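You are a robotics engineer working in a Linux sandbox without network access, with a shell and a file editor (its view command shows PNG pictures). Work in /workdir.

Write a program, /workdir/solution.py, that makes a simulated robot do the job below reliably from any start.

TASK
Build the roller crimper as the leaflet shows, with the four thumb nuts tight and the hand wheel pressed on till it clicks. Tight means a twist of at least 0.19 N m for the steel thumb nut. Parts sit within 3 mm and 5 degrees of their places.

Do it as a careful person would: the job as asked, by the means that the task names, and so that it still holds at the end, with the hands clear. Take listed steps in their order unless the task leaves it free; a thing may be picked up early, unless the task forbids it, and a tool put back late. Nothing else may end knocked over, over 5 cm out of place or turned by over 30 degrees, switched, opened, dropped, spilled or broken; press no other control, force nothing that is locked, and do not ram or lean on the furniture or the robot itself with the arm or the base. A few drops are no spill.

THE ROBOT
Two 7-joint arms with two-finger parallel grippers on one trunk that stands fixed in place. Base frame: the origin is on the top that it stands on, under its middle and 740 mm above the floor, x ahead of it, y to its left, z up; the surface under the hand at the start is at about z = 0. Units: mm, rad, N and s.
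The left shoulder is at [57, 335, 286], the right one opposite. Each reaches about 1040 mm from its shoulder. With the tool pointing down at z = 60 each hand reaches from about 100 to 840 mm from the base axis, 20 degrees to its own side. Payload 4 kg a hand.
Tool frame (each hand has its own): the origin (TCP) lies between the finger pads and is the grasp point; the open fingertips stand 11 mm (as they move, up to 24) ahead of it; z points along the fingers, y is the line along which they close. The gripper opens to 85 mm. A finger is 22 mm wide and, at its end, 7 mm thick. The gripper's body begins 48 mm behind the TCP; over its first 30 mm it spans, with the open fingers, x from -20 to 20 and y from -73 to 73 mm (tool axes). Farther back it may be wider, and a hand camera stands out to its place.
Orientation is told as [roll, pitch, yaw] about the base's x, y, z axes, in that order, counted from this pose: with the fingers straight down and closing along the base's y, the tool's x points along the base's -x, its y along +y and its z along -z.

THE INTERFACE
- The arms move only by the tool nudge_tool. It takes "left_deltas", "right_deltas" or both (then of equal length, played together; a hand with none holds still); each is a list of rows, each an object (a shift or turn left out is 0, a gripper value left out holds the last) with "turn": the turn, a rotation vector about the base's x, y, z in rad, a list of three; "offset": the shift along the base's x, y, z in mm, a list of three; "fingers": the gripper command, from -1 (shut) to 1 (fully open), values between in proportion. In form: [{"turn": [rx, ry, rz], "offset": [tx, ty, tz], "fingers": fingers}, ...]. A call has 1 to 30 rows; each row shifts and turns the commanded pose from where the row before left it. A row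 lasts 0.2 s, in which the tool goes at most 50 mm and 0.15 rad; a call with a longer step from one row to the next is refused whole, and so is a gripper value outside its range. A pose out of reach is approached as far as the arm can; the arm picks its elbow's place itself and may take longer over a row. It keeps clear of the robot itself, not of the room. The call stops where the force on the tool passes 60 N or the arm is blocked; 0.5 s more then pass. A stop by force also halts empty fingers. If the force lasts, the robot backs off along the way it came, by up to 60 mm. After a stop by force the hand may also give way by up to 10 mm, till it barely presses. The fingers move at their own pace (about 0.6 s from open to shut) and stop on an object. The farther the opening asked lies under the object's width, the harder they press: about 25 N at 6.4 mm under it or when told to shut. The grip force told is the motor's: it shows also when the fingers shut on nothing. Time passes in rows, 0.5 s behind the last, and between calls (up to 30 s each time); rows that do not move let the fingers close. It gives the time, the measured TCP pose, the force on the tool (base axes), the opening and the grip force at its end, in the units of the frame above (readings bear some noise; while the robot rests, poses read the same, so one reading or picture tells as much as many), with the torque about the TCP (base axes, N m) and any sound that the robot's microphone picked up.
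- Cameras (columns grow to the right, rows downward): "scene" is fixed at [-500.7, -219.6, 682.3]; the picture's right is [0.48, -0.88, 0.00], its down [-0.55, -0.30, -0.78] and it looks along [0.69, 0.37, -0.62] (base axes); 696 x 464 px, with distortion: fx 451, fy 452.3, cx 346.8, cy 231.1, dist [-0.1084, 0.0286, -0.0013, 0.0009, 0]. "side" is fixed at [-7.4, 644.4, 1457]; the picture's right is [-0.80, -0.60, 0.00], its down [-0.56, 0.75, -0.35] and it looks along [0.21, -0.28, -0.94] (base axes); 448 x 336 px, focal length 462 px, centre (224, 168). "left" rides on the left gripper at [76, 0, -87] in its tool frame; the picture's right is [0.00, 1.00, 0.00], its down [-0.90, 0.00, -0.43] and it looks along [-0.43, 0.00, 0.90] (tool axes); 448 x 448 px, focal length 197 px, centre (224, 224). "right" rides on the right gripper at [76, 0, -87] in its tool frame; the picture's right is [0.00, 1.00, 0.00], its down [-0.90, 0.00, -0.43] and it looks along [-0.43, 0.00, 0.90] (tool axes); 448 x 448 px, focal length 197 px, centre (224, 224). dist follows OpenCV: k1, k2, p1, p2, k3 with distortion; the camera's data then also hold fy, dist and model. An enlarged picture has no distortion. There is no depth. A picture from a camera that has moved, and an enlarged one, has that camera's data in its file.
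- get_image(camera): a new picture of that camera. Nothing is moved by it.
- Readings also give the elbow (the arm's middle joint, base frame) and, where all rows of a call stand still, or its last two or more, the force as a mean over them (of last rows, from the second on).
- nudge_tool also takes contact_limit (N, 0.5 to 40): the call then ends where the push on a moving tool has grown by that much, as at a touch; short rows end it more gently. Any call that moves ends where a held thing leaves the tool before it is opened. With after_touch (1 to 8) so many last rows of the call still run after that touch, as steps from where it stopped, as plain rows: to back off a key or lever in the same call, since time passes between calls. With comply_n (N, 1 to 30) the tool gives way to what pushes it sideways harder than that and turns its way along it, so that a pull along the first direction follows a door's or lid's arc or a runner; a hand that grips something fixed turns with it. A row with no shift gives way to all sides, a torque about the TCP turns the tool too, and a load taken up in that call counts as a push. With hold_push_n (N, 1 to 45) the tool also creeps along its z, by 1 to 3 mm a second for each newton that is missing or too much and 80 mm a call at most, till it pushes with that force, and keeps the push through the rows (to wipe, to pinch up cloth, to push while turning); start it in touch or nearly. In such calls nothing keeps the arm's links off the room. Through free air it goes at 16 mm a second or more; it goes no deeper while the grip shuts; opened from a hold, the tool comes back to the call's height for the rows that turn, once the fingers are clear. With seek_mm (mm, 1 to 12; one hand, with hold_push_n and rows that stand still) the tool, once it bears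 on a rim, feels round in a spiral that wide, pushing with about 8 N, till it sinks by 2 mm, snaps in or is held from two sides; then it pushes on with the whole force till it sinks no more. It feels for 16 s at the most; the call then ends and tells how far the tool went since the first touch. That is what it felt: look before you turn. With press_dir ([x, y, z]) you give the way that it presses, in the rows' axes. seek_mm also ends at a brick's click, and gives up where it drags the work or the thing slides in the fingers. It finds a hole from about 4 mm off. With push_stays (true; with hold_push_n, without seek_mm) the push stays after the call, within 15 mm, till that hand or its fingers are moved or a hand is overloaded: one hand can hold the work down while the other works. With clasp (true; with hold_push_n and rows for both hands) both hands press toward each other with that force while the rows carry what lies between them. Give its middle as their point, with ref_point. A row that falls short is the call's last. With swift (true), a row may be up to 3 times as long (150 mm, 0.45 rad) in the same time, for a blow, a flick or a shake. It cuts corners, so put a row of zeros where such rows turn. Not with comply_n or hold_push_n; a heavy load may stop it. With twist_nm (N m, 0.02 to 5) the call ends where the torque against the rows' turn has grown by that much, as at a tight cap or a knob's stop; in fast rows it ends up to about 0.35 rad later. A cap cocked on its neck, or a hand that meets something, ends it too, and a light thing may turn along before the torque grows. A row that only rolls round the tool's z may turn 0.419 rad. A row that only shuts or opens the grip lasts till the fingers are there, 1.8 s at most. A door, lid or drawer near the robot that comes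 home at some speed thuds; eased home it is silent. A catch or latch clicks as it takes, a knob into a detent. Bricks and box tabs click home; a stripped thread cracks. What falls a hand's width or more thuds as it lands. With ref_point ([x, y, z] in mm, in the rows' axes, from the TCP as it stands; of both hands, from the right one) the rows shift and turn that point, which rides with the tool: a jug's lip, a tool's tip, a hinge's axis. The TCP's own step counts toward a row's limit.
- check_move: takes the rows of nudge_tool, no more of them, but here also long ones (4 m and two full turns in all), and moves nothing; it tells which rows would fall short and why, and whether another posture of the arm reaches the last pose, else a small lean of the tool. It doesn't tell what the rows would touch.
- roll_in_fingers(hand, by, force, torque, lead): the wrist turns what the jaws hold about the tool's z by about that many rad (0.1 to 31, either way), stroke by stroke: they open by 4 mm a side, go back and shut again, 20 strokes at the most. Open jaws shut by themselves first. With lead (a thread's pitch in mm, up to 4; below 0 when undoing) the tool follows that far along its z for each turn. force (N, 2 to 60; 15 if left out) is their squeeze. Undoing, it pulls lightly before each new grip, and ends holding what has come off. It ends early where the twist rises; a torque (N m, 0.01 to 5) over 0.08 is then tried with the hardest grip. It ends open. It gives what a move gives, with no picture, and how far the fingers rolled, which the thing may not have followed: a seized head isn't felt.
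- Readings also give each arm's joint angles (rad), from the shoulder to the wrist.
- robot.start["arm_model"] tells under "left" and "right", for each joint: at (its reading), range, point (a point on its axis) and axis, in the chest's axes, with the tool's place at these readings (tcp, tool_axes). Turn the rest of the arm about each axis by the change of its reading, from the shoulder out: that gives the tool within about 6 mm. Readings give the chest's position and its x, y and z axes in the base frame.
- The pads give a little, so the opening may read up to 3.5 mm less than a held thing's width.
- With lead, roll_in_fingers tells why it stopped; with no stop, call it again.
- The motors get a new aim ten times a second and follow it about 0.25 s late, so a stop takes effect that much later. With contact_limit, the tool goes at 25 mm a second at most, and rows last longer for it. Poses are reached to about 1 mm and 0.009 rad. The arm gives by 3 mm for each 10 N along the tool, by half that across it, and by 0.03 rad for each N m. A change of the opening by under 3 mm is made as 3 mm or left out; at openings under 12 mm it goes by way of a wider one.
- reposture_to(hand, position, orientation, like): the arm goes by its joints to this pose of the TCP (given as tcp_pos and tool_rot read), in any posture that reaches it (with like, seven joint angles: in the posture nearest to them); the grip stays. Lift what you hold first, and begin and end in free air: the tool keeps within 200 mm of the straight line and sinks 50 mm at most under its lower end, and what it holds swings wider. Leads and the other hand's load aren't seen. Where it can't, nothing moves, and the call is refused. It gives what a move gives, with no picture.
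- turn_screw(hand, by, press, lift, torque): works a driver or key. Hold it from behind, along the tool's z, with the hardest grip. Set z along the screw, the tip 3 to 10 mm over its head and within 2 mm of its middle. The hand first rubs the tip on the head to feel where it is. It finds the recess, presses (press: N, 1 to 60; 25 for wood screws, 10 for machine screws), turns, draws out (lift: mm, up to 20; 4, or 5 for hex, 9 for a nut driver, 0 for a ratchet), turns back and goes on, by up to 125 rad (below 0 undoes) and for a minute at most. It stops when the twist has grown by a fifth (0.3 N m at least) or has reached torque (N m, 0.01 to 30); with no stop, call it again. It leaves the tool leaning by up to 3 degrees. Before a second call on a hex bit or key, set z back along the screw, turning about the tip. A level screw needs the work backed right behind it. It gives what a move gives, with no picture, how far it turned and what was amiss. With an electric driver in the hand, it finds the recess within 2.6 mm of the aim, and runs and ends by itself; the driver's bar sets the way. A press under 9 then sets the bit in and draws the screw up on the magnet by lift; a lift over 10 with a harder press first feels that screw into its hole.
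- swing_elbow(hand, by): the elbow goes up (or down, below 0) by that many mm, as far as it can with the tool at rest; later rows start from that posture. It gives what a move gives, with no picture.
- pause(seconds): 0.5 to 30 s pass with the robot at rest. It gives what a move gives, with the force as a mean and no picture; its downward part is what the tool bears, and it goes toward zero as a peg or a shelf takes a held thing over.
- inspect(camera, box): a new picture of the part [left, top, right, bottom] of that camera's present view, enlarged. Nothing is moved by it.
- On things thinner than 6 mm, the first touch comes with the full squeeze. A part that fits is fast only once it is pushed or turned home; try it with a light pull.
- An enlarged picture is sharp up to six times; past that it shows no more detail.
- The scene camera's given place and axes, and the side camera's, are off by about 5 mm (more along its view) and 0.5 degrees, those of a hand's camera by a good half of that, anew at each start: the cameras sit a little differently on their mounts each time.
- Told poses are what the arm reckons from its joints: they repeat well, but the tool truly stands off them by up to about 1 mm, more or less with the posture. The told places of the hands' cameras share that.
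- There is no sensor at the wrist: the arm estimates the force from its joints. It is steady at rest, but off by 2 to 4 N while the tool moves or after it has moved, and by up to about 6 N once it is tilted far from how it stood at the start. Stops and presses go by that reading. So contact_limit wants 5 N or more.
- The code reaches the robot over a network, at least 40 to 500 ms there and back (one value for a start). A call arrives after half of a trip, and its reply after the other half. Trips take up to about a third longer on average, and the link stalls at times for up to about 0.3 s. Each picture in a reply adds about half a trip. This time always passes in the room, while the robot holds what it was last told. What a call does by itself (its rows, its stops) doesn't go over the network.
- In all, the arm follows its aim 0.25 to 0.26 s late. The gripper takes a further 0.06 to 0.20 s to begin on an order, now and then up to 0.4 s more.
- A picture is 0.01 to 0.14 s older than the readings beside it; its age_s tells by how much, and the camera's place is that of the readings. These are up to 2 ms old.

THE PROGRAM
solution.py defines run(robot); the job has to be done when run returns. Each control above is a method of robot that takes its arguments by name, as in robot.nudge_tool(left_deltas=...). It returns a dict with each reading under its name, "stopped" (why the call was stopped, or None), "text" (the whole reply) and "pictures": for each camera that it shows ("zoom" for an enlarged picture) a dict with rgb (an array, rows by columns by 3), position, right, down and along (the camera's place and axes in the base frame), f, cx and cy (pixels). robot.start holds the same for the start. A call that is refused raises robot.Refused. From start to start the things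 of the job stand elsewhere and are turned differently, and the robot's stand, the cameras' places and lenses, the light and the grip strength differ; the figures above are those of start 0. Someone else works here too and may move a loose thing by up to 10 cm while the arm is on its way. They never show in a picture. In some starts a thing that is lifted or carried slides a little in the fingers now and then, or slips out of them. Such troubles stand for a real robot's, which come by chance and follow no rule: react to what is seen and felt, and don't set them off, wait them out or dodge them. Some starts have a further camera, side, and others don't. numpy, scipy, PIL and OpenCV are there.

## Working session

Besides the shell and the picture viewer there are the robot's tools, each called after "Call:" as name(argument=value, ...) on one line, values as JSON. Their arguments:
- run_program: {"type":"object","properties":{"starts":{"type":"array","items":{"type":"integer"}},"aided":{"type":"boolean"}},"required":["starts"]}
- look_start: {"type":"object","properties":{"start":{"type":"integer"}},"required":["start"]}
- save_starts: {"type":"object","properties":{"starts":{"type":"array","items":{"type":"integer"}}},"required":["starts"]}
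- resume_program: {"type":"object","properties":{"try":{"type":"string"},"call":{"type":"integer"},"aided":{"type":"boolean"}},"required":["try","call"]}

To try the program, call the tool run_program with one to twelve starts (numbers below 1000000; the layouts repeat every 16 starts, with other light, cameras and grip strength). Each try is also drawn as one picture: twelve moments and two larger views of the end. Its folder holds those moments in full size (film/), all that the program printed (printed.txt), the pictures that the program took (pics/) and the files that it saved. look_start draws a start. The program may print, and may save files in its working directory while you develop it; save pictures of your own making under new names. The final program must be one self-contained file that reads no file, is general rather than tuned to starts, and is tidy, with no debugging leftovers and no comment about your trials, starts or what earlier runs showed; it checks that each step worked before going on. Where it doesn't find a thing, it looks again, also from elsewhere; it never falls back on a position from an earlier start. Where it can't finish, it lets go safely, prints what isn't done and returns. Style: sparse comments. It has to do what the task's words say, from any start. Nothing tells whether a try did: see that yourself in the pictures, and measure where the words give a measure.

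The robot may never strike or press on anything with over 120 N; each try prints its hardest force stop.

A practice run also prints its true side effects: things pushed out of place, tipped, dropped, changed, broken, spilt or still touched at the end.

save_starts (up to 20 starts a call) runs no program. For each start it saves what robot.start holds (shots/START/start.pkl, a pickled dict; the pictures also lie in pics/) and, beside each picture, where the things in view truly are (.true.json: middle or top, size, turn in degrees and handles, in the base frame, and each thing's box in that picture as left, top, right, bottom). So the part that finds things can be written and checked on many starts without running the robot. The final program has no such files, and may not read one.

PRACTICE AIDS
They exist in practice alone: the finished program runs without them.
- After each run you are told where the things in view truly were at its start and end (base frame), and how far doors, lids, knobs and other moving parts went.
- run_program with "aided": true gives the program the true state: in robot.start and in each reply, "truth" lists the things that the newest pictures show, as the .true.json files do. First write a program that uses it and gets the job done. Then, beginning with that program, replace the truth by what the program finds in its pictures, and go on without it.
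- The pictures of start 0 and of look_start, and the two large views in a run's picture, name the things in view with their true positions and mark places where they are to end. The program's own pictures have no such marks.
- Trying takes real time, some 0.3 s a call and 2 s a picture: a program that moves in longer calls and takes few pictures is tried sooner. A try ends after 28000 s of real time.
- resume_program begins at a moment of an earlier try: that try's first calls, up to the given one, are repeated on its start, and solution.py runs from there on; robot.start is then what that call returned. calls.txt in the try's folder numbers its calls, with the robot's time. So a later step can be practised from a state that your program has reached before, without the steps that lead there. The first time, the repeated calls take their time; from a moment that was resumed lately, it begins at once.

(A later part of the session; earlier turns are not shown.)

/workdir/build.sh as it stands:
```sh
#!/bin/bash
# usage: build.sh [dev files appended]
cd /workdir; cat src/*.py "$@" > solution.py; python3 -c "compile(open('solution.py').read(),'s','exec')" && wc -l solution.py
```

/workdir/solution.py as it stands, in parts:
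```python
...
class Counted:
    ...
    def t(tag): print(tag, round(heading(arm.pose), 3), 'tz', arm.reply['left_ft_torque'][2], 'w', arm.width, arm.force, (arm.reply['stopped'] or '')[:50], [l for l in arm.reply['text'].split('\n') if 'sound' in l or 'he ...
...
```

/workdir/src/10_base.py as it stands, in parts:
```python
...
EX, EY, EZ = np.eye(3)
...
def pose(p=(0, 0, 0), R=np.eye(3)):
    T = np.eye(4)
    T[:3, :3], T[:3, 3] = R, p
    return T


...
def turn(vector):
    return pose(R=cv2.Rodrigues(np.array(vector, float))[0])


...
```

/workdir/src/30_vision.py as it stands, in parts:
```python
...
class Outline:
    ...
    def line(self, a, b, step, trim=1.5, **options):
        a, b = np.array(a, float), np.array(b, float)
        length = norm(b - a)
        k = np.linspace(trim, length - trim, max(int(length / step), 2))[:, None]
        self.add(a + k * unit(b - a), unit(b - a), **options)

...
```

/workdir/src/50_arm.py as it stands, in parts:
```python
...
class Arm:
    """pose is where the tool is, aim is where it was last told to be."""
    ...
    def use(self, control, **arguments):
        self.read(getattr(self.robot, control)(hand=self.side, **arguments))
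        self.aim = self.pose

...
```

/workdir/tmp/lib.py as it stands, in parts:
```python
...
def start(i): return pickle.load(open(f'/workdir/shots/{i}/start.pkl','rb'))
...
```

```bash
cd /workdir && cat src/50_arm.py src/60_bench.py
```

```text
# ---------------------------------------------------------------- one arm

class Arm:
    """pose is where the tool is, aim is where it was last told to be."""

    def __init__(self, robot, side):
        self.robot, self.side = robot, side
        self.mount = np.eye(4)
        self.part, self.grasp, self.span = None, None, 0
        self.read(robot.start)
        self.aim = self.pose

    def read(self, reply):
        def value(name):
            return np.array(reply[f'{self.side}_{name}'], float)
        self.pose = pose(value('tcp_pos'), Rotation.from_euler('xyz', value('tool_rot')).as_matrix()) @ DOWN
        self.q, self.elbow = value('joint angles') * JOINT_SIGNS[self.side], value('elbow')
        self.width, self.force = float(value('grip_width')), value('wrist_force')
        self.reply = reply

    def use(self, control, **arguments):
        self.read(getattr(self.robot, control)(hand=self.side, **arguments))
        self.aim = self.pose

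    def rows(self, poses):
        return [{'offset': (B[:3, 3] - A[:3, 3]).tolist(), 'turn': rotvec(B @ inv(A)).tolist()}
                for A, B in zip([self.aim, *poses], poses)]

    def play(self, poses, width=None, **options):
        """Runs through these poses; False if the arm was stopped on the way."""
        for i in range(0, len(poses), 30):
            rows = self.rows(poses[i:i + 30])
            if width is not None:
                rows[0]['fingers'] = float(np.clip(width / 42.5 - 1, -1, 1))
            self.read(self.robot.nudge_tool(**{f'{self.side}_deltas': rows}, **options))
            self.aim = poses[i + len(rows) - 1]
            if self.reply['stopped']:
                self.aim = self.pose
                return False
        apart, angle = gap(self.aim, self.pose)
        if apart > 3 or angle > .03 or 'hold_push_n' in options:
            self.aim = self.pose
        return True

    def line(self, goal, step=30., rest=0, **options):
        apart, angle = gap(self.aim, goal)
        n = int(max(apart / step, angle / min(.12, step / 100))) + 1
        return self.play([blend(self.aim, goal, (i + 1) / n) for i in range(n)] + [goal] * rest, **options)

    def grip(self, width):
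        self.play([self.aim], width)

    def solids(self, own_camera=False):
        load = moved(self.grasp, self.part.kind.solids()) if self.part else []
        if own_camera:
            return moved(self.pose, fingers(self.width) + load)
        return moved(self.pose, gripper(self.width) + load) + links(self.side, self.elbow, self.pose)

    def picture(self, points=None):
        """A picture of the hand's camera, enlarged to just hold these points."""
        if points is None:
            return self.robot.get_image(camera=self.side)['pictures'][self.side]
        local = carry(inv(self.pose @ LENS @ self.mount), points)
        uv = np.clip(PIXELS / 2 + FOCAL * local[:, :2] / np.maximum(local[:, 2:], 1), 0, PIXELS)
        half = np.clip(np.ptp(uv, axis=0).max() / 2, 38, PIXELS / 2)
        middle = np.clip((uv.min(0) + uv.max(0)) / 2, half, PIXELS - half)
        frame = [int(round(c)) for c in np.r_[middle - half, middle + half]]
        return self.robot.inspect(camera=self.side, box=frame)['pictures']['zoom']


def clearance(side, postures, shape, obstacles):
    """The least gap between the obstacles and the arm in these postures; shape holds the hand's beads."""
    spheres, k = [], np.linspace(0, 1, 8)[:, None]
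    for q in postures:
        elbow, T = chain(side, q)
        wrist = T[:3, 3] - WRIST * T[:3, 2]
        arm = np.r_[elbow + .6 * k * (SHOULDERS[side] - elbow), elbow + k * (wrist - elbow)]
        spheres += [np.c_[carry(T, shape[:, :3]), shape[:, 3]], np.c_[arm, np.r_[75 - 20 * k, 75 - 27 * k]]]
    spheres = np.vstack(spheres)
    return (distance(obstacles, spheres[:, :3]) - spheres[:, 3]).min()


def route(side, start, goal, shape, obstacles, margin=22):
    """Tool poses, a row apart, of a free way between two poses; None if there is none."""
    ends = [joints(side, start), joints(side, goal)]
    if ends[0] is None or not in_reach(ends[1]):
        return None
    room = [min(clearance(side, [q], shape, obstacles) - 3, margin) for q in ends]
    poses = [shift(z=rise) @ T @ shift(z=-back) for T in (start, goal)
             for rise, back in ((50, 0), (110, 0), (190, 0), (280, 0), (0, 80), (60, 80), (0, 160))]
    nodes = ends + [q for q in (joints(side, T) for T in poses) if in_reach(q)]
    dice, low, high = np.random.default_rng(0), np.minimum(*ends), np.maximum(*ends)
    for _ in range(60):
        q = dice.uniform(low, high)
        out = turn((q[0] + dice.normal(0, .3)) * EZ) @ shift(dice.uniform(250, 600), 0, dice.uniform(180, 450))
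        via = joints(side, shift(*SHOULDERS[side][:2]) @ out @ turn((np.pi - q[6]) * EZ) @ DOWN)
        if in_reach(via):
            nodes.append(via)
    nodes, levers = np.array(nodes), np.array([450, 450, 0, 350, 300, 300, 150])
    lengths = norm((nodes[:, None] - nodes) * levers, axis=2) + 40
    free = set()

    def between(i, j, step):
        return np.linspace(nodes[i], nodes[j], int(lengths[i, j] / step) + 2)[1:]

    for _ in range(400):
        before = dijkstra(lengths, indices=0, return_predecessors=True)[1]
        if before[1] < 0:
            break
        path = [1]
        while path[0]:
            path.insert(0, before[path[0]])
        for i, j in zip(path, path[1:]):
            need = min([margin] + [room[k] for k in (i, j) if k < 2])
            if (i, j) in free or clearance(side, between(i, j, 25), shape, obstacles) >= need:
                free.add((i, j))
            elif j > 1 and clearance(side, [nodes[j]], shape, obstacles) < min(room):
                lengths[j, :] = lengths[:, j] = 0
                break
            else:
                lengths[i, j] = lengths[j, i] = 0
                break
        else:
            rows = [start]
            for i, j in zip(path, path[1:]):
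                fine = [chain(side, q)[1] for q in between(i, j, 6)]
                for T, after in zip(fine, fine[1:]):
                    apart, angle = gap(rows[-1], after)
                    if apart > 42 or angle > .135:
                        rows.append(T)
                rows += [fine[-1]] * 2
            return rows[1:]
    return None


# ---------------------------------------------------------------- moving about the bench

def perch(side, azimuth, radius=310, height=340, roll=0.):
    out = turn(azimuth * EZ) @ shift(radius, 0, height)
    return shift(*SHOULDERS[side][:2]) @ out @ turn((np.pi + roll) * EZ) @ DOWN


def facing(side, point, roll=0.):
    """The tool upright at a point, its camera turned by roll from the side away from the arm's base."""
    x, y = (point - SHOULDERS[side])[:2]
    return perch(side, np.arctan2(y, x), np.hypot(x, y), point[2], roll)


class Bench:
    """What is known about the table, and how the arms get about on it."""
    HEADROOM = box((0, 0, -50), (2000, 2000, 105))

    def __init__(self, robot):
        self.robot = robot
        self.arms = [Arm(robot, side) for side in SHOULDERS]
        self.tints = {}
        self.plate, self.edges = None, None
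        self.fixtures, self.walls = POST + column('left') + column('right'), []
        self.loose, self.fitted = [], []

    def other(self, arm):
        return self.arms[arm is self.arms[0]]

    def scenery(self, but=None):
        parts = [solid for part in self.loose + self.fitted if part is not but for solid in part.solids()]
        return self.fixtures + parts + ([] if self.plate is None else moved(self.plate, PLATE))

    def view(self, camera, picture):
        blind = list(self.fixtures)
        for arm in self.arms:
            blind += arm.solids(own_camera=arm.side == camera)
        blind = [s for s in blind if distance([s], np.array([picture['position']]))[0] > 0]
        if camera not in self.tints:
            self.tints[camera] = table_tint([picture])
        mounts = {arm.side: arm.mount for arm in self.arms}
        return View(picture, self.tints[camera], mounts.get(camera, np.eye(4)), blind)

    def look(self, arm, points=None):
        return self.view(arm.side, arm.picture(points))

    def shape(self, arm):
        return beads(gripper(arm.width) + (moved(arm.grasp, arm.part.kind.solids()) if arm.part else []))

    def way(self, arm, goal):
        obstacles = self.scenery() + self.walls + self.other(arm).solids() + [self.HEADROOM]
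        return route(arm.side, arm.aim, goal, self.shape(arm), obstacles)

    def travel(self, arm, goal, width=None):
        rows = self.way(arm, goal)
        if rows is None:
            raise Trouble(f'the {arm.side} arm finds no free way')
        if not arm.play(rows, width) or gap(arm.pose, goal)[0] > 6:
            raise Trouble(f'the {arm.side} arm was held up on its way')
        if norm(arm.elbow - chain(arm.side, joints(arm.side, goal))[0]) > 80:
            q0, t0 = arm.q, arm.reply['time_s']  #dbg
            arm.use('swing_elbow', by=150)
            print('   swing', q0[[0, 2]], arm.q[[0, 2]], round(arm.reply['time_s'] - t0, 1), gap(arm.pose, goal)[0].round(1), (arm.reply['stopped'] or '')[:60])  #dbg

    def park(self, arm, busy):
        """Takes an idle arm well away from the solids in busy."""
        def room(T):
            return clearance(arm.side, [joints(arm.side, T)], shape, busy)

        shape, still = beads(gripper(85)), self.scenery() + self.walls
        if arm.pose[2, 3] > 200 and joints(arm.side, arm.pose) is not None and room(arm.pose) > 150:
            return
        perches = [perch(arm.side, a, 280) for a in np.arange(-2.4, 2.5, .3)]
        perches = [T for T in perches if clearance(arm.side, [joints(arm.side, T)], shape, still) > 35]
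        for T in sorted(perches, key=lambda T: .05 * gap(T, arm.pose)[0] - min(room(T), 220)):
            if self.way(arm, T):
                return self.travel(arm, T)

    def raise_elbow(self, arm):
        """Brings the arm into the plain elbow-up posture that the planning assumes."""
        arm.line(shift(z=max(390 - arm.pose[2, 3], 0)) @ arm.aim, 45)
        x, y = (arm.pose[:3, 3] - SHOULDERS[arm.side])[:2]
        T = perch(arm.side, np.arctan2(y, x), 340, 390)
        arm.use('reposture_to', position=T[:3, 3].tolist(),
                orientation=Rotation.from_matrix((T @ DOWN)[:3, :3]).as_euler('xyz').tolist(),
                like=(joints(arm.side, T) * JOINT_SIGNS[arm.side]).tolist())

    def reaching(self, arm, poses):
        """The solids of this arm at these tool poses."""
        return [solid for T in poses if joints(arm.side, T) is not None for solid in
                moved(T, gripper(40)) + links(arm.side, chain(arm.side, joints(arm.side, T))[0], T)]

    def get_bearings(self):
        views = [self.view(camera, picture) for camera, picture in self.robot.start['pictures'].items()]
        self.plate = find_plate(views)
        leaflet = find_leaflet(views, self.plate)
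        self.edges = low, high = find_table(views, self.plate)
        self.fixtures += leaflet_solids(leaflet)
        self.walls = moved(self.plate, [box((0, high[1] + 500, 0), (2000, 500, 2000)),
                                        box((low[0] - 600, 0, 0), (500, 2000, 2000)),
                                        box((high[0] + 600, 0, 0), (500, 2000, 2000)),
                                        box((0, low[1] - 650, 0), (2000, 500, 2000))])
        for arm in self.arms:
            self.raise_elbow(arm)
        return views

    def calibrate(self, arm):
        above = carry(self.plate, (0, -10, 205))
        self.park(self.other(arm), self.reaching(arm, [facing(arm.side, above)]))
        corners, views = carry(self.plate, grid((-150, 150), (-80, 80), [PLATE_TOP])), []
        for roll in (-1.7, 0, 1.7):
            self.travel(arm, facing(arm.side, above, roll), 85)
            views.append(self.look(arm, corners))
        self.plate, arm.mount, share = calibrate(views, self.plate)
        return share
```

```bash
cd /workdir && cat src/65_survey.py src/70_handle.py
```

```text
class Survey(Bench):
    """Keeps track of where the loose parts lie."""

    def __init__(self, robot):
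        super().__init__(robot)
        self.cells, self.lookouts = None, []

    def open_table(self, points):
        local = carry(inv(self.plate), points)
        low, high = self.edges
        inside = ((local[:, :2] > low + 20) & (local[:, :2] < high - 30)).all(1)
        inside[inside] = distance(moved(self.plate, PLATE[:1]) + self.fixtures, points[inside] * [1, 1, 0]) > 3
        return inside

    def wanted(self, kind):
        elsewhere = self.fitted + [arm.part for arm in self.arms if arm.part]
        return kind.count - sum(part.kind is kind for part in elsewhere)

    def missing(self, score=.7):
        return [kind for kind in KINDS
                if sum(part.kind is kind and part.score > score for part in self.loose) < self.wanted(kind)]

    def note(self, view):
        """Adds what the view shows to the list of loose parts."""
        found = [Part(kind, T, score * ramp(view.scale(T[:3, 3]), -.6, .6))
                 for kind in KINDS if self.wanted(kind) for score, T in sightings(view, kind, self.open_table)]
        kept = []
        for part in sorted(self.loose + found, key=lambda part: -part.score):
            if sum(p.kind is part.kind for p in kept) < self.wanted(part.kind) and not any(map(part.overlaps, kept)):
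                kept.append(part)
        self.loose = kept

    def covers(self, camera, blind):
        local = carry(inv(camera), self.cells)
        seen = (np.abs(local[:, :2]).max(1) < 1.02 * local[:, 2]) & (local[:, 2] < 450)
        seen[seen] = ~hidden(blind, camera[:3, 3], self.cells[seen], 12)
        return seen

    def plan_lookouts(self):
        (x0, y0), (x1, y1) = self.edges
        cells = carry(self.plate, grid(np.arange(x0, x1, 25), np.arange(y0, y1, 25), [10]))
        self.cells = cells[self.open_table(cells)]
        shape, still = beads(gripper(85)), self.scenery() + self.walls
        for arm, azimuth, radius, roll in itertools.product(self.arms, np.arange(-2.8, 2.9, .4), (260, 400, 540),
                                                            (-1.2, 0, 1.2)):
            T = perch(arm.side, azimuth, radius, 230, roll)
            if clearance(arm.side, [joints(arm.side, T)], shape, still) > 30:
                self.lookouts.append((arm, T, self.covers(T @ LENS, self.fixtures + moved(T, fingers(85)))))

    def search(self, interest, done, views=16):
        """Looks at the table's cells, those of most interest first, until done() holds."""
        lookouts = [lookout for lookout in self.lookouts if not lookout[0].part]
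        while views and lookouts and not done():
            gains = [interest @ seen / (1500 + gap(T, arm.pose)[0]) for arm, T, seen in lookouts]
            arm, T, seen = lookouts.pop(int(np.argmax(gains)))
            self.park(self.other(arm), self.reaching(arm, [T]))
            if self.way(arm, T):
                self.travel(arm, T, 85)
                self.note(self.look(arm))
                interest, views = np.where(seen, .15 * interest, interest), views - 1


# ---------------------------------------------------------------- taking and setting down

def strain(side, T):
    """How awkward a tool pose is for the arm; infinite out of reach."""
    q = joints(side, T)
    if not in_reach(q) or q[5] < .2:
        return np.inf
    return .2 * abs(q[6]) + 2 * max(abs(q[6]) - 1.5, 0) + 3 * max(q[3] - 2.25, .7 - q[3], 0) + max(abs(q[4]) - 1, 0)


def lean(T):
    return np.arccos(np.clip(abs(T[2, 2]), 0, 1))


@dataclass
class Plan:
    cost: float
    arm: Arm
    part: Part
    grasp: np.ndarray
    span: float
    opening: float

    @property
    def tool(self):
        return self.part.pose @ self.grasp

    @property
    def hover(self):
        return self.tool @ shift(z=-(125 if self.part.kind.size[0] > 100 else 82) / np.cos(lean(self.tool)))


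class Handling(Survey):
    """Picks parts up and knows how they lie in the hand."""

    def room(self, arm, poses, width, obstacles):
        postures = [joints(arm.side, T) for T in poses]
        if not all(map(in_reach, postures)):
            return -np.inf
        return clearance(arm.side, postures, beads(gripper(width)), obstacles + self.walls)

    def delivery(self, arm, kind, grasp, width, seats):
        """The easiest way to bring a part, held so, to one of the seats: (cost, seat, the part's pose there)."""
        options = []
        for seat, spin in itertools.product(seats, kind.symmetries()):
            T = self.plate @ seat @ spin @ grasp
            if lean(T) <= (.6 if kind.form in ('roller', 'wheel') else .04 if kind is NUT else .15):
                options.append((strain(arm.side, T) + 3 * lean(T), seat, spin, T))
        for cost, seat, spin, T in sorted(options, key=lambda option: option[0])[:12]:
            poses = [shift(z=rise) @ T for rise in (0, 40, STUD_TOP + 45 - seat[2, 3])]
            if cost < np.inf and self.room(arm, poses, width + 6, self.scenery()) > .3:
                return cost, seat, spin
        return None

    def plans(self, part, seats):
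        """Ways to pick a part up, the best first; those that cannot go straight to a seat cost more."""
        kind, options, found = part.kind, [], []
        for arm, yaw, tilt in itertools.product(self.arms, kind.yaws(), (0, .2, -.2, .4, -.4, .6, -.6, .8, -.8)):
            plan = Plan(0, arm, part, hold(kind, yaw, tilt), span(kind, yaw), 0)
            plan.cost = strain(arm.side, plan.tool) + 3 * abs(tilt) + 2 * (plan.span > 60)
            if plan.cost + strain(arm.side, plan.hover) < np.inf:
                options.append(plan)
        others = self.scenery(but=part)
        for plan in sorted(options, key=lambda plan: plan.cost):
            if found and plan.cost > min(p.cost for p in found):
                break
            poses = [blend(plan.tool, plan.hover, k) for k in (0, .2, .5, 1)]
            for spare in (14, 8):
                plan.opening = min(plan.span + spare, 85)
                room = self.room(plan.arm, poses, plan.opening, others)
                if room > 6:
                    break
            low = carry(plan.tool, beads(gripper(plan.opening))[:, :3])[:, 2] - beads(gripper(plan.opening))[:, 3]
            if room < 2 or low.min() < 1 or self.room(plan.arm, poses[:1], plan.opening, self.fixtures) < 8:
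                continue
            direct = plan.span < 60 and self.delivery(plan.arm, kind, plan.grasp, plan.span, seats)
            if direct or kind.form in ('bar', 'ring'):
                plan.cost += .3 * max(9 - room, 0) + (direct[0] if direct else 5)
                found.append(plan)
        return sorted(found, key=lambda plan: plan.cost)

    def measure(self, arm, part):
        """A close look at a loose part; False if it is not where it was."""
        kind, margin = part.kind, 14 + .1 * part.kind.size[0]
        view = self.look(arm, np.vstack([hull_points(solid, margin) for solid in part.solids()]))
        found = matches(view, kind, part.pose[:3, 3], margin)
        trace(self, 'measure', view, kind, part.pose, found and found[0][0])  #dbg
        if not found or found[0][0] < .5:
            return False
        T = found[0][1]
        if (T[:3, 0] @ part.pose[:3, 0] < 0) and kind.form != 'ring':
            T = T @ turn(np.pi * EZ)
        if kind is DRIVE or kind is WHEEL:
            T = T @ turn(np.pi * EZ) if pointing(view, kind, T) < 0 else T
        spread = [5, 5, .01, 1e-4, 1e-4, 1e-4 if kind.form == 'ring' else .08]
        T, share = fit([view], kind.outline, T, spread, 3)
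        trace(self, 'fitted', view, kind, T, share, (inv(part.pose) @ T)[:2, 3])  #dbg
        part.pose, part.score = T, max(found[0][0], .9)
        return share > .45

    def lost(self, arm, place):
        """Looks again for the parts round a place where things are not as they were."""
        view = self.look(arm)
        for part in self.loose:
            if view.sees(part.pose[None, :3, 3], 10)[0]:
                part.score = min(part.score, .5)
        self.note(view)
        self.search(.02 + np.exp(-(norm(self.cells - place, axis=1) / 150) ** 2), lambda: not self.missing())

    def take(self, plan):
        """Picks a part up from just above it; False if that did not work."""
        arm, part = plan.arm, plan.part
        arm.line(blend(plan.tool, plan.hover, .55), width=plan.opening)
        arm.line(plan.tool, 4, contact_limit=7)
        tell(arm, 'down')  #dbg
        if gap(arm.pose, plan.tool)[0] < 2.5:
            arm.grip(0)
            tell(arm, 'shut')  #dbg
            if -4 < arm.width - plan.span < 2.5:
                self.loose.remove(part)
                arm.part, arm.grasp, arm.span = part, inv(arm.pose) @ part.pose, plan.span
                if part.kind.form in ('roller', 'wheel'):
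                    self.fixtures.append(part.cradle())
                arm.line(shift(z=12) @ arm.aim, 6)
                arm.line(plan.hover)
                return True
            arm.grip(plan.opening)
        arm.line(plan.hover)
        return False

    def in_hand(self, arm):
        """Measures how the part lies in the fingers; False if it is gone."""
        part, kind = arm.part, arm.part.kind
        if arm.width < arm.span - 5:
            return False
        points = np.vstack([hull_points(solid, 8) for solid in moved(arm.pose @ arm.grasp, kind.solids())])
        picture, arm.part = arm.picture(points), None
        view, arm.part = self.view(arm.side, picture), part
        spread = [2, 2, .6, .005, .01, 1e-4 if kind.form == 'ring' else .015]
        T, share = fit([view], kind.outline, arm.pose @ arm.grasp, spread, 2.5)
        d = inv(arm.pose @ arm.grasp) @ T  #dbg
        trace(self, 'in hand', view, kind, T, share, d[:3, 3], 1000 * rotvec(d))  #dbg
        arm.grasp = inv(arm.pose) @ T
        return share > .4

    def fetch(self, kind, seats):
        """Returns an arm that holds a part of this kind."""
        for _ in range(3):  # TODO
            if not any(part.kind is kind for part in self.loose):
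                self.search(np.ones(len(self.cells)), lambda: kind not in self.missing())
            plans = [plan for part in self.loose if part.kind is kind for plan in self.plans(part, seats)[:1]]
            if not plans:
                raise Trouble(f'no {kind.name} can be reached')
            plan = min(plans, key=lambda plan: plan.cost - 5 * min(plan.part.score, .8))
            arm, part = plan.arm, plan.part
            print('plan', kind.name, arm.side, part.pose[:2, 3].round(), round(plan.cost, 2), round(lean(plan.tool), 2), plan.opening, arm.q)  #dbg
            self.park(self.other(arm), self.reaching(arm, [plan.tool, plan.hover] + [
                facing(arm.side, carry(self.plate @ seat, (0, 0, 100))) for seat in seats]))
            self.travel(arm, plan.hover, plan.opening)
            if not self.measure(arm, part):
                self.loose.remove(part)
                self.lost(arm, part.pose[:3, 3])
                continue
            apart, angle = gap(plan.hover, arm.pose)
            if apart < 8 and angle < .15 and self.take(plan):
                return arm
        raise Trouble(f'the {kind.name} could not be picked up')
```

```bash
cd /workdir && cat src/80_job.py tmp/dbg.py tmp/x5.py tmp/x6.py tmp/lib.py tmp/v.py
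```

```text
# ---------------------------------------------------------------- the job

def leaflet_steps():
    """The kinds of part in the leaflet's order, each with its seats in the plate's frame."""
    def blocks(z):
        return [shift(x, 0, PLATE_TOP + z) @ turn(np.pi / 2 * EZ) for x in (-122, 122)]

    def rings(z):
        return [shift(x, y, PLATE_TOP + z) for x, y in STUDS]

    return [(LOWER, blocks(13)), (PLAIN, [shift(z=PLATE_TOP + 26)]), (DOUBLE, blocks(41)),
            (DRIVE, [shift(z=PLATE_TOP + 56)]), (CAP, blocks(70)), (BUSH, rings(92)), (NUT, rings(107)),
            (WHEEL, [shift(160.5, 0, PLATE_TOP + 56)]), (TABLE, [shift(0, -54, PLATE_TOP + 20)]),
            (STOP, [shift(0, 45, PLATE_TOP + 26)])]


def entry(kind, seat):
    """How far above its seat a part is when it meets the studs, pins or grooves."""
    if kind.form == 'roller':
        return kind.half[1]
    return (PIN_TOP if kind in (TABLE, STOP) else STUD_TOP) - seat[2, 3] + kind.half[2]


class Job(Handling):

    def sight_plate(self, arm):
        """The plate's pose as this hand's camera sees it from where it is."""
        view = self.look(arm, carry(self.plate, grid((-150, 150), (-80, 80), [PLATE_TOP])))
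        view.blind += [solid for part in self.fitted + self.loose for solid in part.solids()]
        T, share = fit([view], plate_outline, self.plate, [2, 2, .01, 1e-5, 1e-5, .01], 2.5)
        d = inv(self.plate) @ T  #dbg
        trace(self, 'plate', view, None, T, share, d[:2, 3], 1000 * rotvec(d)[2:])  #dbg
        return T if share > .5 else self.plate

    def insert(self, arm, target, height):
        """Lowers the held part onto its target; height is where it must find its way in."""
        kind = arm.part.kind
        ring = [(np.cos(a), np.sin(a)) for a in np.arange(0, 6.28, np.pi / 3)]
        tries = [(0, 0), *(1.5 * np.array(ring))] if kind.form != 'roller' else [(x, 0) for x in (0, 2, -2, 4, -4)]
        for x, y in tries:
            goal = target @ shift(x, y) @ inv(arm.grasp) @ inv(arm.pose) @ arm.aim
            arm.line(shift(z=height + 4) @ goal, 10)
            arm.line(shift(z=-1.5) @ goal, 4, contact_limit=8)
            left = (inv(target) @ arm.pose @ arm.grasp)[2, 3]
            tell(arm, f'insert {x:.1f} {y:.1f} left {(inv(target) @ arm.pose @ arm.grasp)[:3, 3]}')  #dbg
            if left < 2:
                return True
            arm.line(shift(z=height + 4 - left) @ arm.aim, 10)
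        return False

    def put(self, kind, seats):
        arm = self.fetch(kind, seats)
        _, seat, spin = self.delivery(arm, kind, inv(arm.grasp), arm.span, seats)
        goal = self.plate @ seat @ spin @ inv(arm.grasp)
        height, top = entry(kind, seat), STUD_TOP + 28 - seat[2, 3] + kind.half[2]
        if kind is WHEEL:
            height, goal = 0, shift(*16 * self.plate[:3, 0]) @ goal
        self.travel(arm, shift(z=top) @ goal)
        arm.line(shift(z=height + 8) @ goal, 20, rest=1)
        self.in_hand(arm)
        target = self.sight_plate(arm) @ seat @ spin
        if kind in (NUT, WHEEL):
            return self.special(arm, target, height, seat, seats, top)  #dbg
        if not self.insert(arm, target, height):
            raise Trouble(f'the {kind.name} does not go on')
        self.leave(arm, seat, seats, top)

    def leave(self, arm, seat, seats, top):
        arm.grip(arm.span + 8)
        self.fitted.append(Part(arm.part.kind, self.plate @ seat))
        arm.part = None
        seats[:] = [s for s in seats if s is not seat]
        arm.line(shift(z=top) @ arm.aim, 25)

    def prepare(self):
        for view in self.get_bearings():
            self.note(view)
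        for arm in self.arms:
            self.calibrate(arm)
        self.plan_lookouts()
        self.search(np.exp(-(norm(self.cells - self.plate[:3, 3], axis=1) / 600) ** 2), lambda: not self.missing())


import pickle, time
np.set_printoptions(suppress=True, precision=2, linewidth=170)
LOG = []
def tell(arm, tag):
    r = arm.reply
    print('  ', tag, r['time_s'], 'err', (arm.pose[:3,3]-arm.aim[:3,3]).round(1), (1000*rotvec(arm.pose@inv(arm.aim))).round(), 'z', arm.pose[2,3], 'F', arm.force, 'w', arm.width, (r['stopped'] or '')[:70])
def trace(b, tag, v, kind, T, *info):
    print('  ', tag, len(LOG), *[np.round(i, 2) if not isinstance(i, (str, list)) else i for i in info])
    png = None if LOG and getattr(v, 'logged', None) is not None else cv2.imencode('.png', v.rgb.astype(np.uint8))[1].tobytes()
    if png: v.logged = len(LOG)
    LOG.append(dict(tag=tag, kind=kind and kind.name, T=T, info=info, png=png, src=v.logged, view=dict(told=v.told, pose=v.pose, f=v.f, centre=v.centre, bulge=v.bulge, size=v.size, table=v.table, blind=list(v.blind))))
def dump(b):
    pickle.dump(LOG, open('log.pkl', 'wb'))
def state(b):
    return dict(plate=b.plate, edges=b.edges, fixtures=list(b.fixtures), walls=b.walls, tints=b.tints,
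        arms=[(a.mount, a.part and a.part.kind.name, a.grasp, a.span, a.aim) for a in b.arms],
        loose=[(p.kind.name, p.pose, p.score) for p in b.loose], fitted=[(p.kind.name, p.pose, p.score) for p in b.fitted])
def restore(b, s):
    K = {k.name: k for k in KINDS}
    b.plate, b.edges, b.fixtures, b.walls, b.tints = s['plate'], s['edges'], s['fixtures'], s['walls'], s['tints']
    b.loose, b.fitted = ([Part(K[n], T, c) for n, T, c in s[key]] for key in ('loose', 'fitted'))
    for a, (m, n, g, w, aim) in zip(b.arms, s['arms']):
        a.mount, a.part, a.grasp, a.span, a.aim = m, n and Part(K[n], np.eye(4)), g, w, aim
    b.plan_lookouts()
class Counted:
    def __init__(self, robot, n=0): self.robot, self.n, self.start, self.Refused = robot, n, robot.start, robot.Refused
    def __getattr__(self, name):
        def call(**k):
            self.n += 1
            return getattr(self.robot, name)(**k)
        return call
STATES = {}
def mark(b, tag):
    STATES[b.robot.n] = state(b); pickle.dump(STATES, open('states.pkl', 'wb')); print('##', tag, 'call', b.robot.n)
def run(robot):
    b = Job(Counted(robot))
    try:
        b.prepare()
        for kind, seats in leaflet_steps():
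            while seats:
                mark(b, kind.name)
                if kind is NUT: return
                b.put(kind, seats)
    finally:
        dump(b)
def special(self, arm, target, height, seat, seats, top):
    goal = target @ inv(arm.grasp) @ inv(arm.pose) @ arm.aim
    def left(tag): tell(arm, f'{tag} left {(inv(target) @ arm.pose @ arm.grasp)[:3, 3]} torque {arm.reply[arm.side+"_ft_torque"]}')
    print('height', height, 'grasp', arm.grasp[:3, 3])
    arm.line(shift(z=height + 4) @ goal, 10)
    arm.line(shift(z=height - 8) @ goal, 2, contact_limit=8); left('touch')
    arm.play([arm.aim] * 4, hold_push_n=6); left('push'); print(arm.reply['text'][:300])
    for k in range(4):
        arm.use('roll_in_fingers', by=6.28 if k == 0 else 31, force=20, torque=.3, lead=1); left('rolled'); t = arm.reply['text']; print(t[:400], '...', t[-300:])
        trace(self, 'after', self.look(arm, carry(target, grid((-20, 20), (-20, 20), (-10, 25)))), NUT, target)
    self.leave(arm, seat, seats, top)
Job.special = special
def run(robot):
    b = Job(Counted(robot, CALL)); restore(b, STATE)
    try:
        for kind, seats in leaflet_steps():
            seats = [s for s in seats if not any(p.kind is kind and gap(p.pose, b.plate @ s)[0] < 5 for p in b.fitted)]
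            while seats:
                mark(b, kind.name)
                b.put(kind, seats)
                return
    finally:
        dump(b)
import sys,time,glob; sys.path.insert(0,'/workdir/tmp')
from dev import *
exec(''.join(open(f).read() for f in sorted(glob.glob('/workdir/src/*.py'))))
np.set_printoptions(suppress=True,precision=2,linewidth=170)
def start(i): return pickle.load(open(f'/workdir/shots/{i}/start.pkl','rb'))
def truth(i):
    d={}
    for f in glob.glob(f'/workdir/shots/{i}/pics/*.true.json'):
        for t in json.load(open(f))['things']: d[(t['name'],tuple(t['centre']))]=t
    return list(d.values())
KN={k.name:k for k in KINDS}
def logview(e,mount=None):
    return View(e,e['tint'],e['mount'] if mount is None else mount,moved(e['tcp'],fingers(e['width'])))
def overlay(v,items,k=2,gamma=.7):
    im=cv2.resize((255*(np.clip(v.rgb,0,255)/255)**gamma).astype(np.uint8),None,fx=k,fy=k,interpolation=cv2.INTER_CUBIC)
    for outline,T,col in items:
        p=outline(carry(inv(T),v.eye)).placed(T,v)[0]
        for u in v.project(carry(T,p)): cv2.circle(im,tuple(np.round(((u+.5)*k-.5)*8).astype(int)),8,col,-1,cv2.LINE_AA,3)
    return im
def ol(kind): return lambda eye: part_outline(kind,eye)
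class R: pass
def mkview(e):
    v=View.__new__(View); v.__dict__.update(e); v.rgb=v.rgb.astype(np.float32); v.maps={}; return v
def true_parts(i):
    r=R(); r.start={'truth':truth(i)}; g=dict(globals()); exec(open('/workdir/tmp/x0.py').read(),g); return g['truth_parts'](r)
def survey(path):
    i=int(path.split('start')[1]); r=R(); r.start=start(i); b=Survey(r)
    b.plate,b.edges,b.fixtures,log=pickle.load(open(path+'/views.pkl','rb'))
    return i,b,[mkview(e) for e in log]
def boxes(im,v,parts,k=1,col=(255,0,255)):
    for p in parts:
        if v.sees(p.pose[None,:3,3])[0]:
            u=(v.project(hull_points(p.solids()[0]))*k).astype(np.int32); cv2.polylines(im,[cv2.convexHull(u)],True,col,1)
            cv2.putText(im,p.kind.name.split()[0][:3]+'%.2f'%p.score,tuple(map(int,u.max(0))),0,.35,(0,0,255))
    return im
def getlog(path):
    L=pickle.load(open(path+'/log.pkl','rb'))
    for e in L:
        e['v']=mkview(dict(e['view'],rgb=cv2.imdecode(np.frombuffer(L[e['src']]['png'],np.uint8),1)))
    return L
def label(im,t): cv2.putText(im,t,(4,14),0,.45,(255,0,255),1); return im
def cmap(v,c): return np.repeat((255*v.colours[c]*(.5+.5*v.clear))[...,None],3,2).astype(np.uint8)
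# usage: v.py run k cols idx...
exec(open('/workdir/tmp/lib.py').read())
L=getlog(sys.argv[1]); ims=[]; k=float(sys.argv[2])
for i in map(int,sys.argv[4:]):
    e=L[i]; ims.append(label(overlay(e['v'],[(KN[e['kind']].outline if e['kind'] else plate_outline,e['T'],(0,255,0))] if e['T'] is not None else [],k,.85),f"{i} {e['tag']}"))
show(ims,int(sys.argv[3]))
```

```bash
cd /workdir && cat tmp/x7.py tmp/dev.py tmp/x0.py && cat runs/014_start2/printed.txt | cut -c1-260 && cat runs/013_start2/printed.txt | cut -c1-900 && ls runs/014_start2 runs/013_start2/film
```

```text
def run(robot):
    arm = Arm(robot, 'left')
    def t(tag): print(tag, round(heading(arm.pose), 3), 'tz', arm.reply['left_ft_torque'][2], 'w', arm.width, arm.force, (arm.reply['stopped'] or '')[:50], [l for l in arm.reply['text'].split('\n') if 'sound' in l or 'hear' in l])
    arm.line(turn(1.5*EZ)[:3,:3].tolist() and pose(arm.aim[:3,3], (turn(1.5*EZ) @ arm.aim)[:3,:3]))
    for k in range(2):
        arm.line(arm.aim @ turn(.1*EZ), rest=2); t('free')
    arm.grip(0); t('shut')
    for k in range(14):
        arm.line(arm.aim @ turn((.03 if k < 4 else .15)*EZ), rest=2); t('tighten')
    for k in range(5):
        arm.line(arm.aim @ turn(-.04*EZ), rest=2); t('back')
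    arm.grip(37); t('open')
import numpy as np,cv2,json,pickle
def load(path):
    c=json.load(open(path[:-4]+'.json')); c={k:(np.array(v) if isinstance(v,list) else v) for k,v in c.items()}
    c['rgb']=cv2.imread(path)[...,::-1].copy(); return c
def proj(c,P):
    d=np.asarray(P,float)-c['position']; w=d@c['along']; x=d@c['right']/w; y=d@c['down']/w
    if 'dist' in c:
        k1,k2,p1,p2,k3=c['dist']; r=x*x+y*y; g=1+k1*r+k2*r*r+k3*r**3
        x,y=x*g+2*p1*x*y+p2*(r+2*x*x),y*g+p1*(r+2*y*y)+2*p2*x*y
    u=c['cx']+c['f']*x; v=c['cy']+c.get('fy',c['f'])*y
    return np.stack([np.where(w>0,u,-1e4),np.where(w>0,v,-1e4)],-1)
def ray(c,u,v):
    d=c['along']+c['right']*(u-c['cx'])/c['f']+c['down']*(v-c['cy'])/c.get('fy',c['f']); return d
def onz(c,u,v,z):
    d=ray(c,u,v); return c['position']+d*(z-c['position'][2])/d[2]
def ortho(c,x0,x1,y0,y1,z,s):
    X,Y=np.meshgrid(np.arange(x1,x0,-s),np.arange(y1,y0,-s),indexing='ij')
    uv=proj(c,np.stack([X,Y,X*0+z],-1)).astype(np.float32)-.5
    return cv2.remap(c['rgb'],uv[...,0],uv[...,1],cv2.INTER_LINEAR)
def plane(z,o,ea,eb,ra,rb,k,grid,gamma=.7):
    """rectify picture z on plane o+a*ea+b*eb; b up"""
    A,B=np.meshgrid(np.arange(ra[0],ra[1],1/k),np.arange(rb[1],rb[0],-1/k))
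    P=np.array(o,float)+A[...,None]*np.array(ea,float)+B[...,None]*np.array(eb,float)
    uv=proj(z,P).astype(np.float32)-.5
    im=cv2.remap(z['rgb'],uv[...,0],uv[...,1],cv2.INTER_CUBIC); im=(255*(im/255.)**gamma).astype(np.uint8); g=im.copy()
    for a in np.arange(np.ceil(ra[0]/grid)*grid,ra[1],grid):
        u=int((a-ra[0])*k); cv2.line(g,(u,0),(u,9999),(0,0,255) if a else (255,0,0),1)
    for b in np.arange(np.ceil(rb[0]/grid)*grid,rb[1],grid):
        v=int((rb[1]-b)*k); cv2.line(g,(0,v),(9999,v),(0,0,255) if b else (255,0,0),1)
    im=cv2.addWeighted(im,.65,g,.35,0)
    for a in np.arange(np.ceil(ra[0]/grid)*grid,ra[1],grid): cv2.putText(im,str(int(a)),(int((a-ra[0])*k)+1,10),0,.33,(255,0,0))
    for b in np.arange(np.ceil(rb[0]/grid)*grid,rb[1],grid): cv2.putText(im,str(int(b)),(0,int((rb[1]-b)*k)-2),0,.33,(255,0,0))
    return im
def show(ims,cols=None,name='tmp/a.png'):
    cols=cols or len(ims); rows=[ims[i:i+cols] for i in range(0,len(ims),cols)]
    rows=[np.hstack([np.pad(m,((0,max(q.shape[0] for q in r)-m.shape[0]),(0,2),(0,0))) for m in r]) for r in rows]
    cv2.imwrite('/workdir/'+name,np.vstack([np.pad(r,((0,2),(0,max(q.shape[1] for q in rows)-r.shape[1]),(0,0))) for r in rows])[...,::-1])
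def shot(i,cam): return pickle.load(open(f'/workdir/shots/{i}/start.pkl','rb'))['pictures'][cam]


import pickle, time
np.set_printoptions(suppress=True, precision=2, linewidth=170)
def tell(arm, tag, ref=None):
    r = arm.reply
    print(tag, r['time_s'], 'err', arm.pose[:3,3]-arm.aim[:3,3], 1000*rotvec(arm.pose@inv(arm.aim)), 'at', arm.pose[:3,3] if ref is None else (inv(ref)@arm.pose)[:3,3], 'F', arm.force, 'w', arm.width, r[arm.side+'_grip_force'], (r['stopped'] or '')[:90])
def truth_parts(robot):
    out = []
    for t in robot.start['truth']:
        k = [k for k in KINDS if t['name'].endswith(k.name)]
        if not k: continue
        k = k[0]; yaw = np.radians(t['yaw'] + (90 if k in (LOWER, DOUBLE, CAP, PLAIN, DRIVE) else 0))
        P = Part(k, pose(np.r_[t['centre'][:2], k.rest]) @ turn(yaw*EZ))
        if not any(gap(P.pose, q.pose)[0] < 3 for q in out): out.append(P)
    return out
free -1.742 tz -0.16 w 37.1 [ 1.   0.2 -1.6]  []
free -1.843 tz -0.14 w 37.1 [ 0.8 -0.1 -1.2]  []
shut -1.843 tz -0.22 w 25.0 [ 1.7 -1.1 -1.1]  []
tighten -1.865 tz 0.08 w 25.0 [ 1.  -0.6 -1.3]  []
tighten -1.896 tz 0.04 w 25.0 [-0.4 -0.4  0. ]  []
tighten -1.927 tz -0.07 w 25.0 [-0.2  0.1 -0.8]  []
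tighten -1.96 tz -0.09 w 25.0 [ 0.3 -0.1 -2. ]  []
tighten -2.107 tz -0.01 w 24.2 [-0.4  0.5 -1.5]  []
tighten -2.254 tz 0.12 w 24.6 [ 0.4 -0.7 -2.4]  []
tighten -2.405 tz 0.04 w 25.0 [-0.1  0.2 -0.6]  []
tighten -2.562 tz -0.04 w 25.0 [ 0.2  1.4 -1.3]  []
tighten -2.713 tz -0.05 w 24.6 [ 0.1  0.1 -1.3]  []
tighten -2.854 tz -0.03 w 25.0 [ 1.8 -0.5 -1.9]  []
tighten -3.011 tz 0.1 w 25.0 [ 0.5  0.7 -1.5]  []
tighten 3.121 tz -0.13 w 25.0 [ 0.3  0.9 -1.6]  []
tighten 2.98 tz 0.01 w 24.6 [ 1.7 -0.8 -0.6]  []
tighten 2.824 tz 0.18 w 25.0 [-1.9 -1.4  1.2]  []
back 2.855 tz -0.14 w 25.0 [ 0.4 -0.3  0. ]  []
back 2.899 tz -0.19 w 25.0 [ 0.5 -0.2 -0.4]  []
back 2.94 tz -0.23 w 24.6 [1.6 0.3 0. ]  []
back 2.975 tz -0.11 w 24.6 [1.  0.7 0.3]  []
back 3.013 tz -0.15 w 24.2 [0.6 1.4 0.7]  []
open 3.022 tz -0.09 w 37.1 [0.4 1.2 0. ]  []
## thumb nut call 277
plan thumb nut left [ 245. -103.] 0.03 0.0 39 [-1.02  0.48  0.4   1.71 -0.21  0.99  0.07]
   measure 0 0.88
   fitted 1 0.5 [ 0.79 -0.65]
   down 511.3 err [-0.4 -0.8 -0.9] [5. 1. 6.] z 25.5 F [ 0.6 -0.2  0.6] w 38.6 
   shut 512.5 err [-0.4 -0.8 -0.9] [ 5.  1. -3.] z 25.5 F [ 0.8 -0.4  0.2] w 25.0 
   in hand 2 0.68 [-0.95 -1.71  2.71] [ 7.12  3.84 -0.  ]
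   plate 3 1.0 [ 0.11 -0.65] [7.54]
height 12.0 grasp [ 0.64  0.95 15.79]
   touch left [ 0.53 -0.66 14.51] torque [-0.05, 0.01, -0.13] 521.9 err [0. 0. 0.] [-0. -0. -0.] z 147.3 F [0.6 0.4 0.2] w 25.0 stopped in row 4 (left hand): the force on the tool changed by as much
   push left [ 1.31 -1.93  9.51] torque [-0.15, -0.03, -0.11] 523.3 err [0. 0. 0.] [-0.  0.  0.] z 142.3 F [ 3.7 -1.6 -0.2] w 25.0 
time_s: 523.3
left_tcp_pos: [393.3, 272.2, 142.3]
left_tool_rot: [-0.003, 0.005, 2.965]
left_wrist_force: [3.7, -1.6, -0.2]
left_mean force: [2.21, -0.73, 0.65]
left_ft_torque: [-0.15, -0.03, -0.11]
left_grip_width: 25.0
left_grip_force: 39.9
left_joint angles: [0.635, 0.335, 0.586, 2.121, -0.265, 0
   rolled left [1.8  0.63 7.91] torque [-0.16, 0.06, -0.28] 546.9 err [0. 0. 0.] [ 0. -0. -0.] z 140.7 F [ 0.5  0.9 -2.3] w 37.4 
time_s: 546.9
left_tcp_pos: [392.5, 272.1, 140.7]
left_tool_rot: [0.005, -0.009, -0.181]
left_wrist_force: [0.5, 0.9, -2.3]
left_mean force: [0.37, 1.14, -2.33]
left_ft_torque: [-0.16, 0.06, -0.28]
left_grip_width: 37.4
left_grip_force: 0.1
left_joint angles: [-0.679, 0.677, -1.272, 2.087, 0.806, 0.993, 2.293]
left_elbow: [255.1, 500.1, 618.2]
right_tcp_pos: [326.6, -412.2, 340.5]
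right_tool_rot:  ... 29, 0.36, 0.26]
right_grip_width: 23.8
right_grip_force: 0.2
right_joint angles: [0.241, -0.101, 0.492, 1.838, 0.047, 1.391, -0.056]
right_elbow: [23.1, -345.0, 705.0]
chest position: [-0.1, -0.1, 285.8]
chest axes: [[1.0, 0.0, 0.0], [0.0, 1.0, 0.0], [0.0, 0.0, 1.0]]
fingers rolled: 6.283
strokes: 3
   after 4
   rolled left [ 2.38 -0.18  6.11] torque [-0.29, -0.07, -0.1] 607.6 err [0. 0. 0.] [ 0. -0. -0.] z 138.9 F [-1.2  1.2 -0.6] w 37.4 
time_s: 607.6
left_tcp_pos: [392.5, 272.3, 138.9]
left_tool_rot: [-0.002, -0.005, -1.243]
left_wrist_force: [-1.2, 1.2, -0.6]
left_mean force: [-1.21, 1.03, -0.76]
left_ft_torque: [-0.29, -0.07, -0.1]
left_grip_width: 37.4
left_grip_force: 0.1
left_joint angles: [-0.721, 1.019, -1.621, 2.082, 1.058, 1.346, 3.067]
left_elbow: [319.3, 573.0, 512.2]
right_tcp_pos: [326.6, -412.2, 340.6]
right_tool_ro ... 3, 0.38, 0.27]
right_grip_width: 23.8
right_grip_force: 0.0
right_joint angles: [0.241, -0.101, 0.492, 1.838, 0.045, 1.391, -0.056]
right_elbow: [23.1, -345.0, 705.0]
chest position: [-0.1, -0.1, 285.8]
chest axes: [[1.0, 0.0, 0.0], [0.0, 1.0, 0.0], [0.0, 0.0, 1.0]]
fingers rolled: 13.614
strokes: 5
   after 5
   rolled left [2.62 0.11 4.51] torque [-0.01, 0.02, -0.18] 666.7 err [0. 0. 0.] [-0.  0.  0.] z 137.3 F [ 1.2 -0.4 -1.2] w 37.4 
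time_s: 666.7
left_tcp_pos: [392.5, 272.5, 137.3]
left_tool_rot: [-0.003, 0.007, -1.243]
left_wrist_force: [1.2, -0.4, -1.2]
left_mean force: [1.17, -0.39, -1.39]
left_ft_torque: [-0.01, 0.02, -0.18]
left_grip_width: 37.4
left_grip_force: 0.0
left_joint angles: [-0.707, 1.028, -1.618, 2.077, 1.061, 1.361, 3.058]
left_elbow: [324.2, 571.0, 509.1]
right_tcp_pos: [326.6, -412.2, 340.6]
right_tool_rot ... 0.3, 0.4, 0.25]
right_grip_width: 23.8
right_grip_force: 0.0
right_joint angles: [0.239, -0.101, 0.49, 1.838, 0.045, 1.391, -0.056]
right_elbow: [23.1, -345.0, 705.0]
chest position: [-0.1, -0.1, 285.8]
chest axes: [[1.0, 0.0, 0.0], [0.0, 1.0, 0.0], [0.0, 0.0, 1.0]]
fingers rolled: 12.566
strokes: 5
   after 6
   rolled left [1.54 0.95 4.03] torque [-0.24, -0.04, -0.23] 706.0 err [0. 0. 0.] [-0.  0. -0.] z 136.8 F [ 0.8  1.  -1.4] w 37.1 the twist at the wrist rose to the torque asked for
time_s: 706.0
left_tcp_pos: [392.5, 272.1, 136.8]
left_tool_rot: [0.01, 0.005, -0.002]
left_wrist_force: [0.8, 1.0, -1.4]
left_mean force: [0.9, 1.03, -1.24]
left_ft_torque: [-0.24, -0.04, -0.23]
left_grip_width: 37.1
left_grip_force: 0.1
left_joint angles: [-0.663, 0.695, -1.264, 2.079, 0.815, 1.009, 2.107]
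left_elbow: [262.9, 500.9, 613.0]
right_tcp_pos: [326.7, -412.2, 340.6]
right_tool_rot: [- ... 
right_joint angles: [0.239, -0.101, 0.49, 1.838, 0.045, 1.391, -0.056]
right_elbow: [23.1, -345.0, 705.0]
chest position: [-0.1, -0.1, 285.8]
chest axes: [[1.0, 0.0, 0.0], [0.0, 1.0, 0.0], [0.0, 0.0, 1.0]]
fingers rolled: 5.428
strokes: 4
stopped: the twist at the wrist rose to the torque asked for
   after 7
runs/013_start2/film:
00_0s.png
01_29s.png
02_68s.png
03_93s.png
04_120s.png
05_157s.png
06_205s.png
07_256s.png
08_324s.png
09_403s.png
10_547s.png
11_708s.png

runs/014_start2:
calls.txt
film
film.png
pics
printed.txt
solution.py
```

View /workdir/start0/pics/000_scene.png

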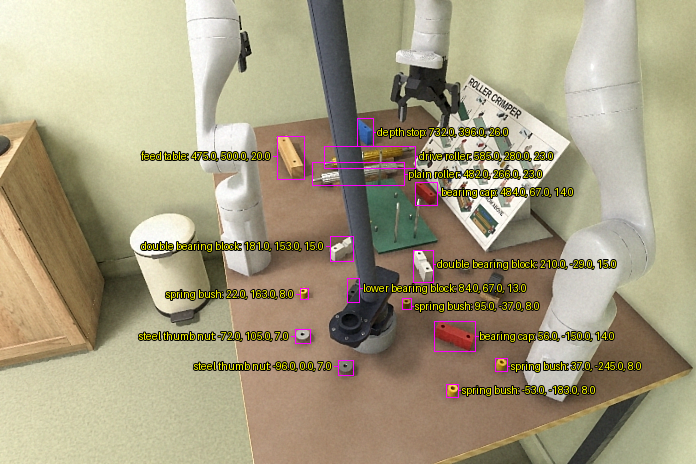

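```bash
cd /workdir && cat > tmp/x7.py <<'EOF'

def run(robot):
    arm = Arm(robot, 'left')
    def nut(tag):
        r = robot.get_image(camera='left')
        print(tag, [(t['centre'], t['yaw']) for t in r.get('truth', []) if 'nut' in t['name'] and t['centre'][2] > 50])
    nut('start')
    print(robot.start['text'])
    for tq in (.2, .3, .4, .5, .6, .8, 1.2):
        arm.line(pose(arm.aim[:3,3], (turn(np.clip(arm.q[6] + .8, 0, 3) * EZ) @ arm.aim)[:3,:3]))
        t0 = arm.reply['time_s']
        arm.use('roll_in_fingers', by=2.5, force=20, torque=tq, lead=1)
        r = arm.reply
        print(tq, round(r['time_s'] - t0, 1), arm.q.round(2), arm.pose[:3, 3], [l for l in r['text'].split('\n') if not l.startswith(('left', 'right', 'chest', 'time'))])
        nut('after')
EOF
./build.sh tmp/x7.py
```

```text
1290 solution.py
```

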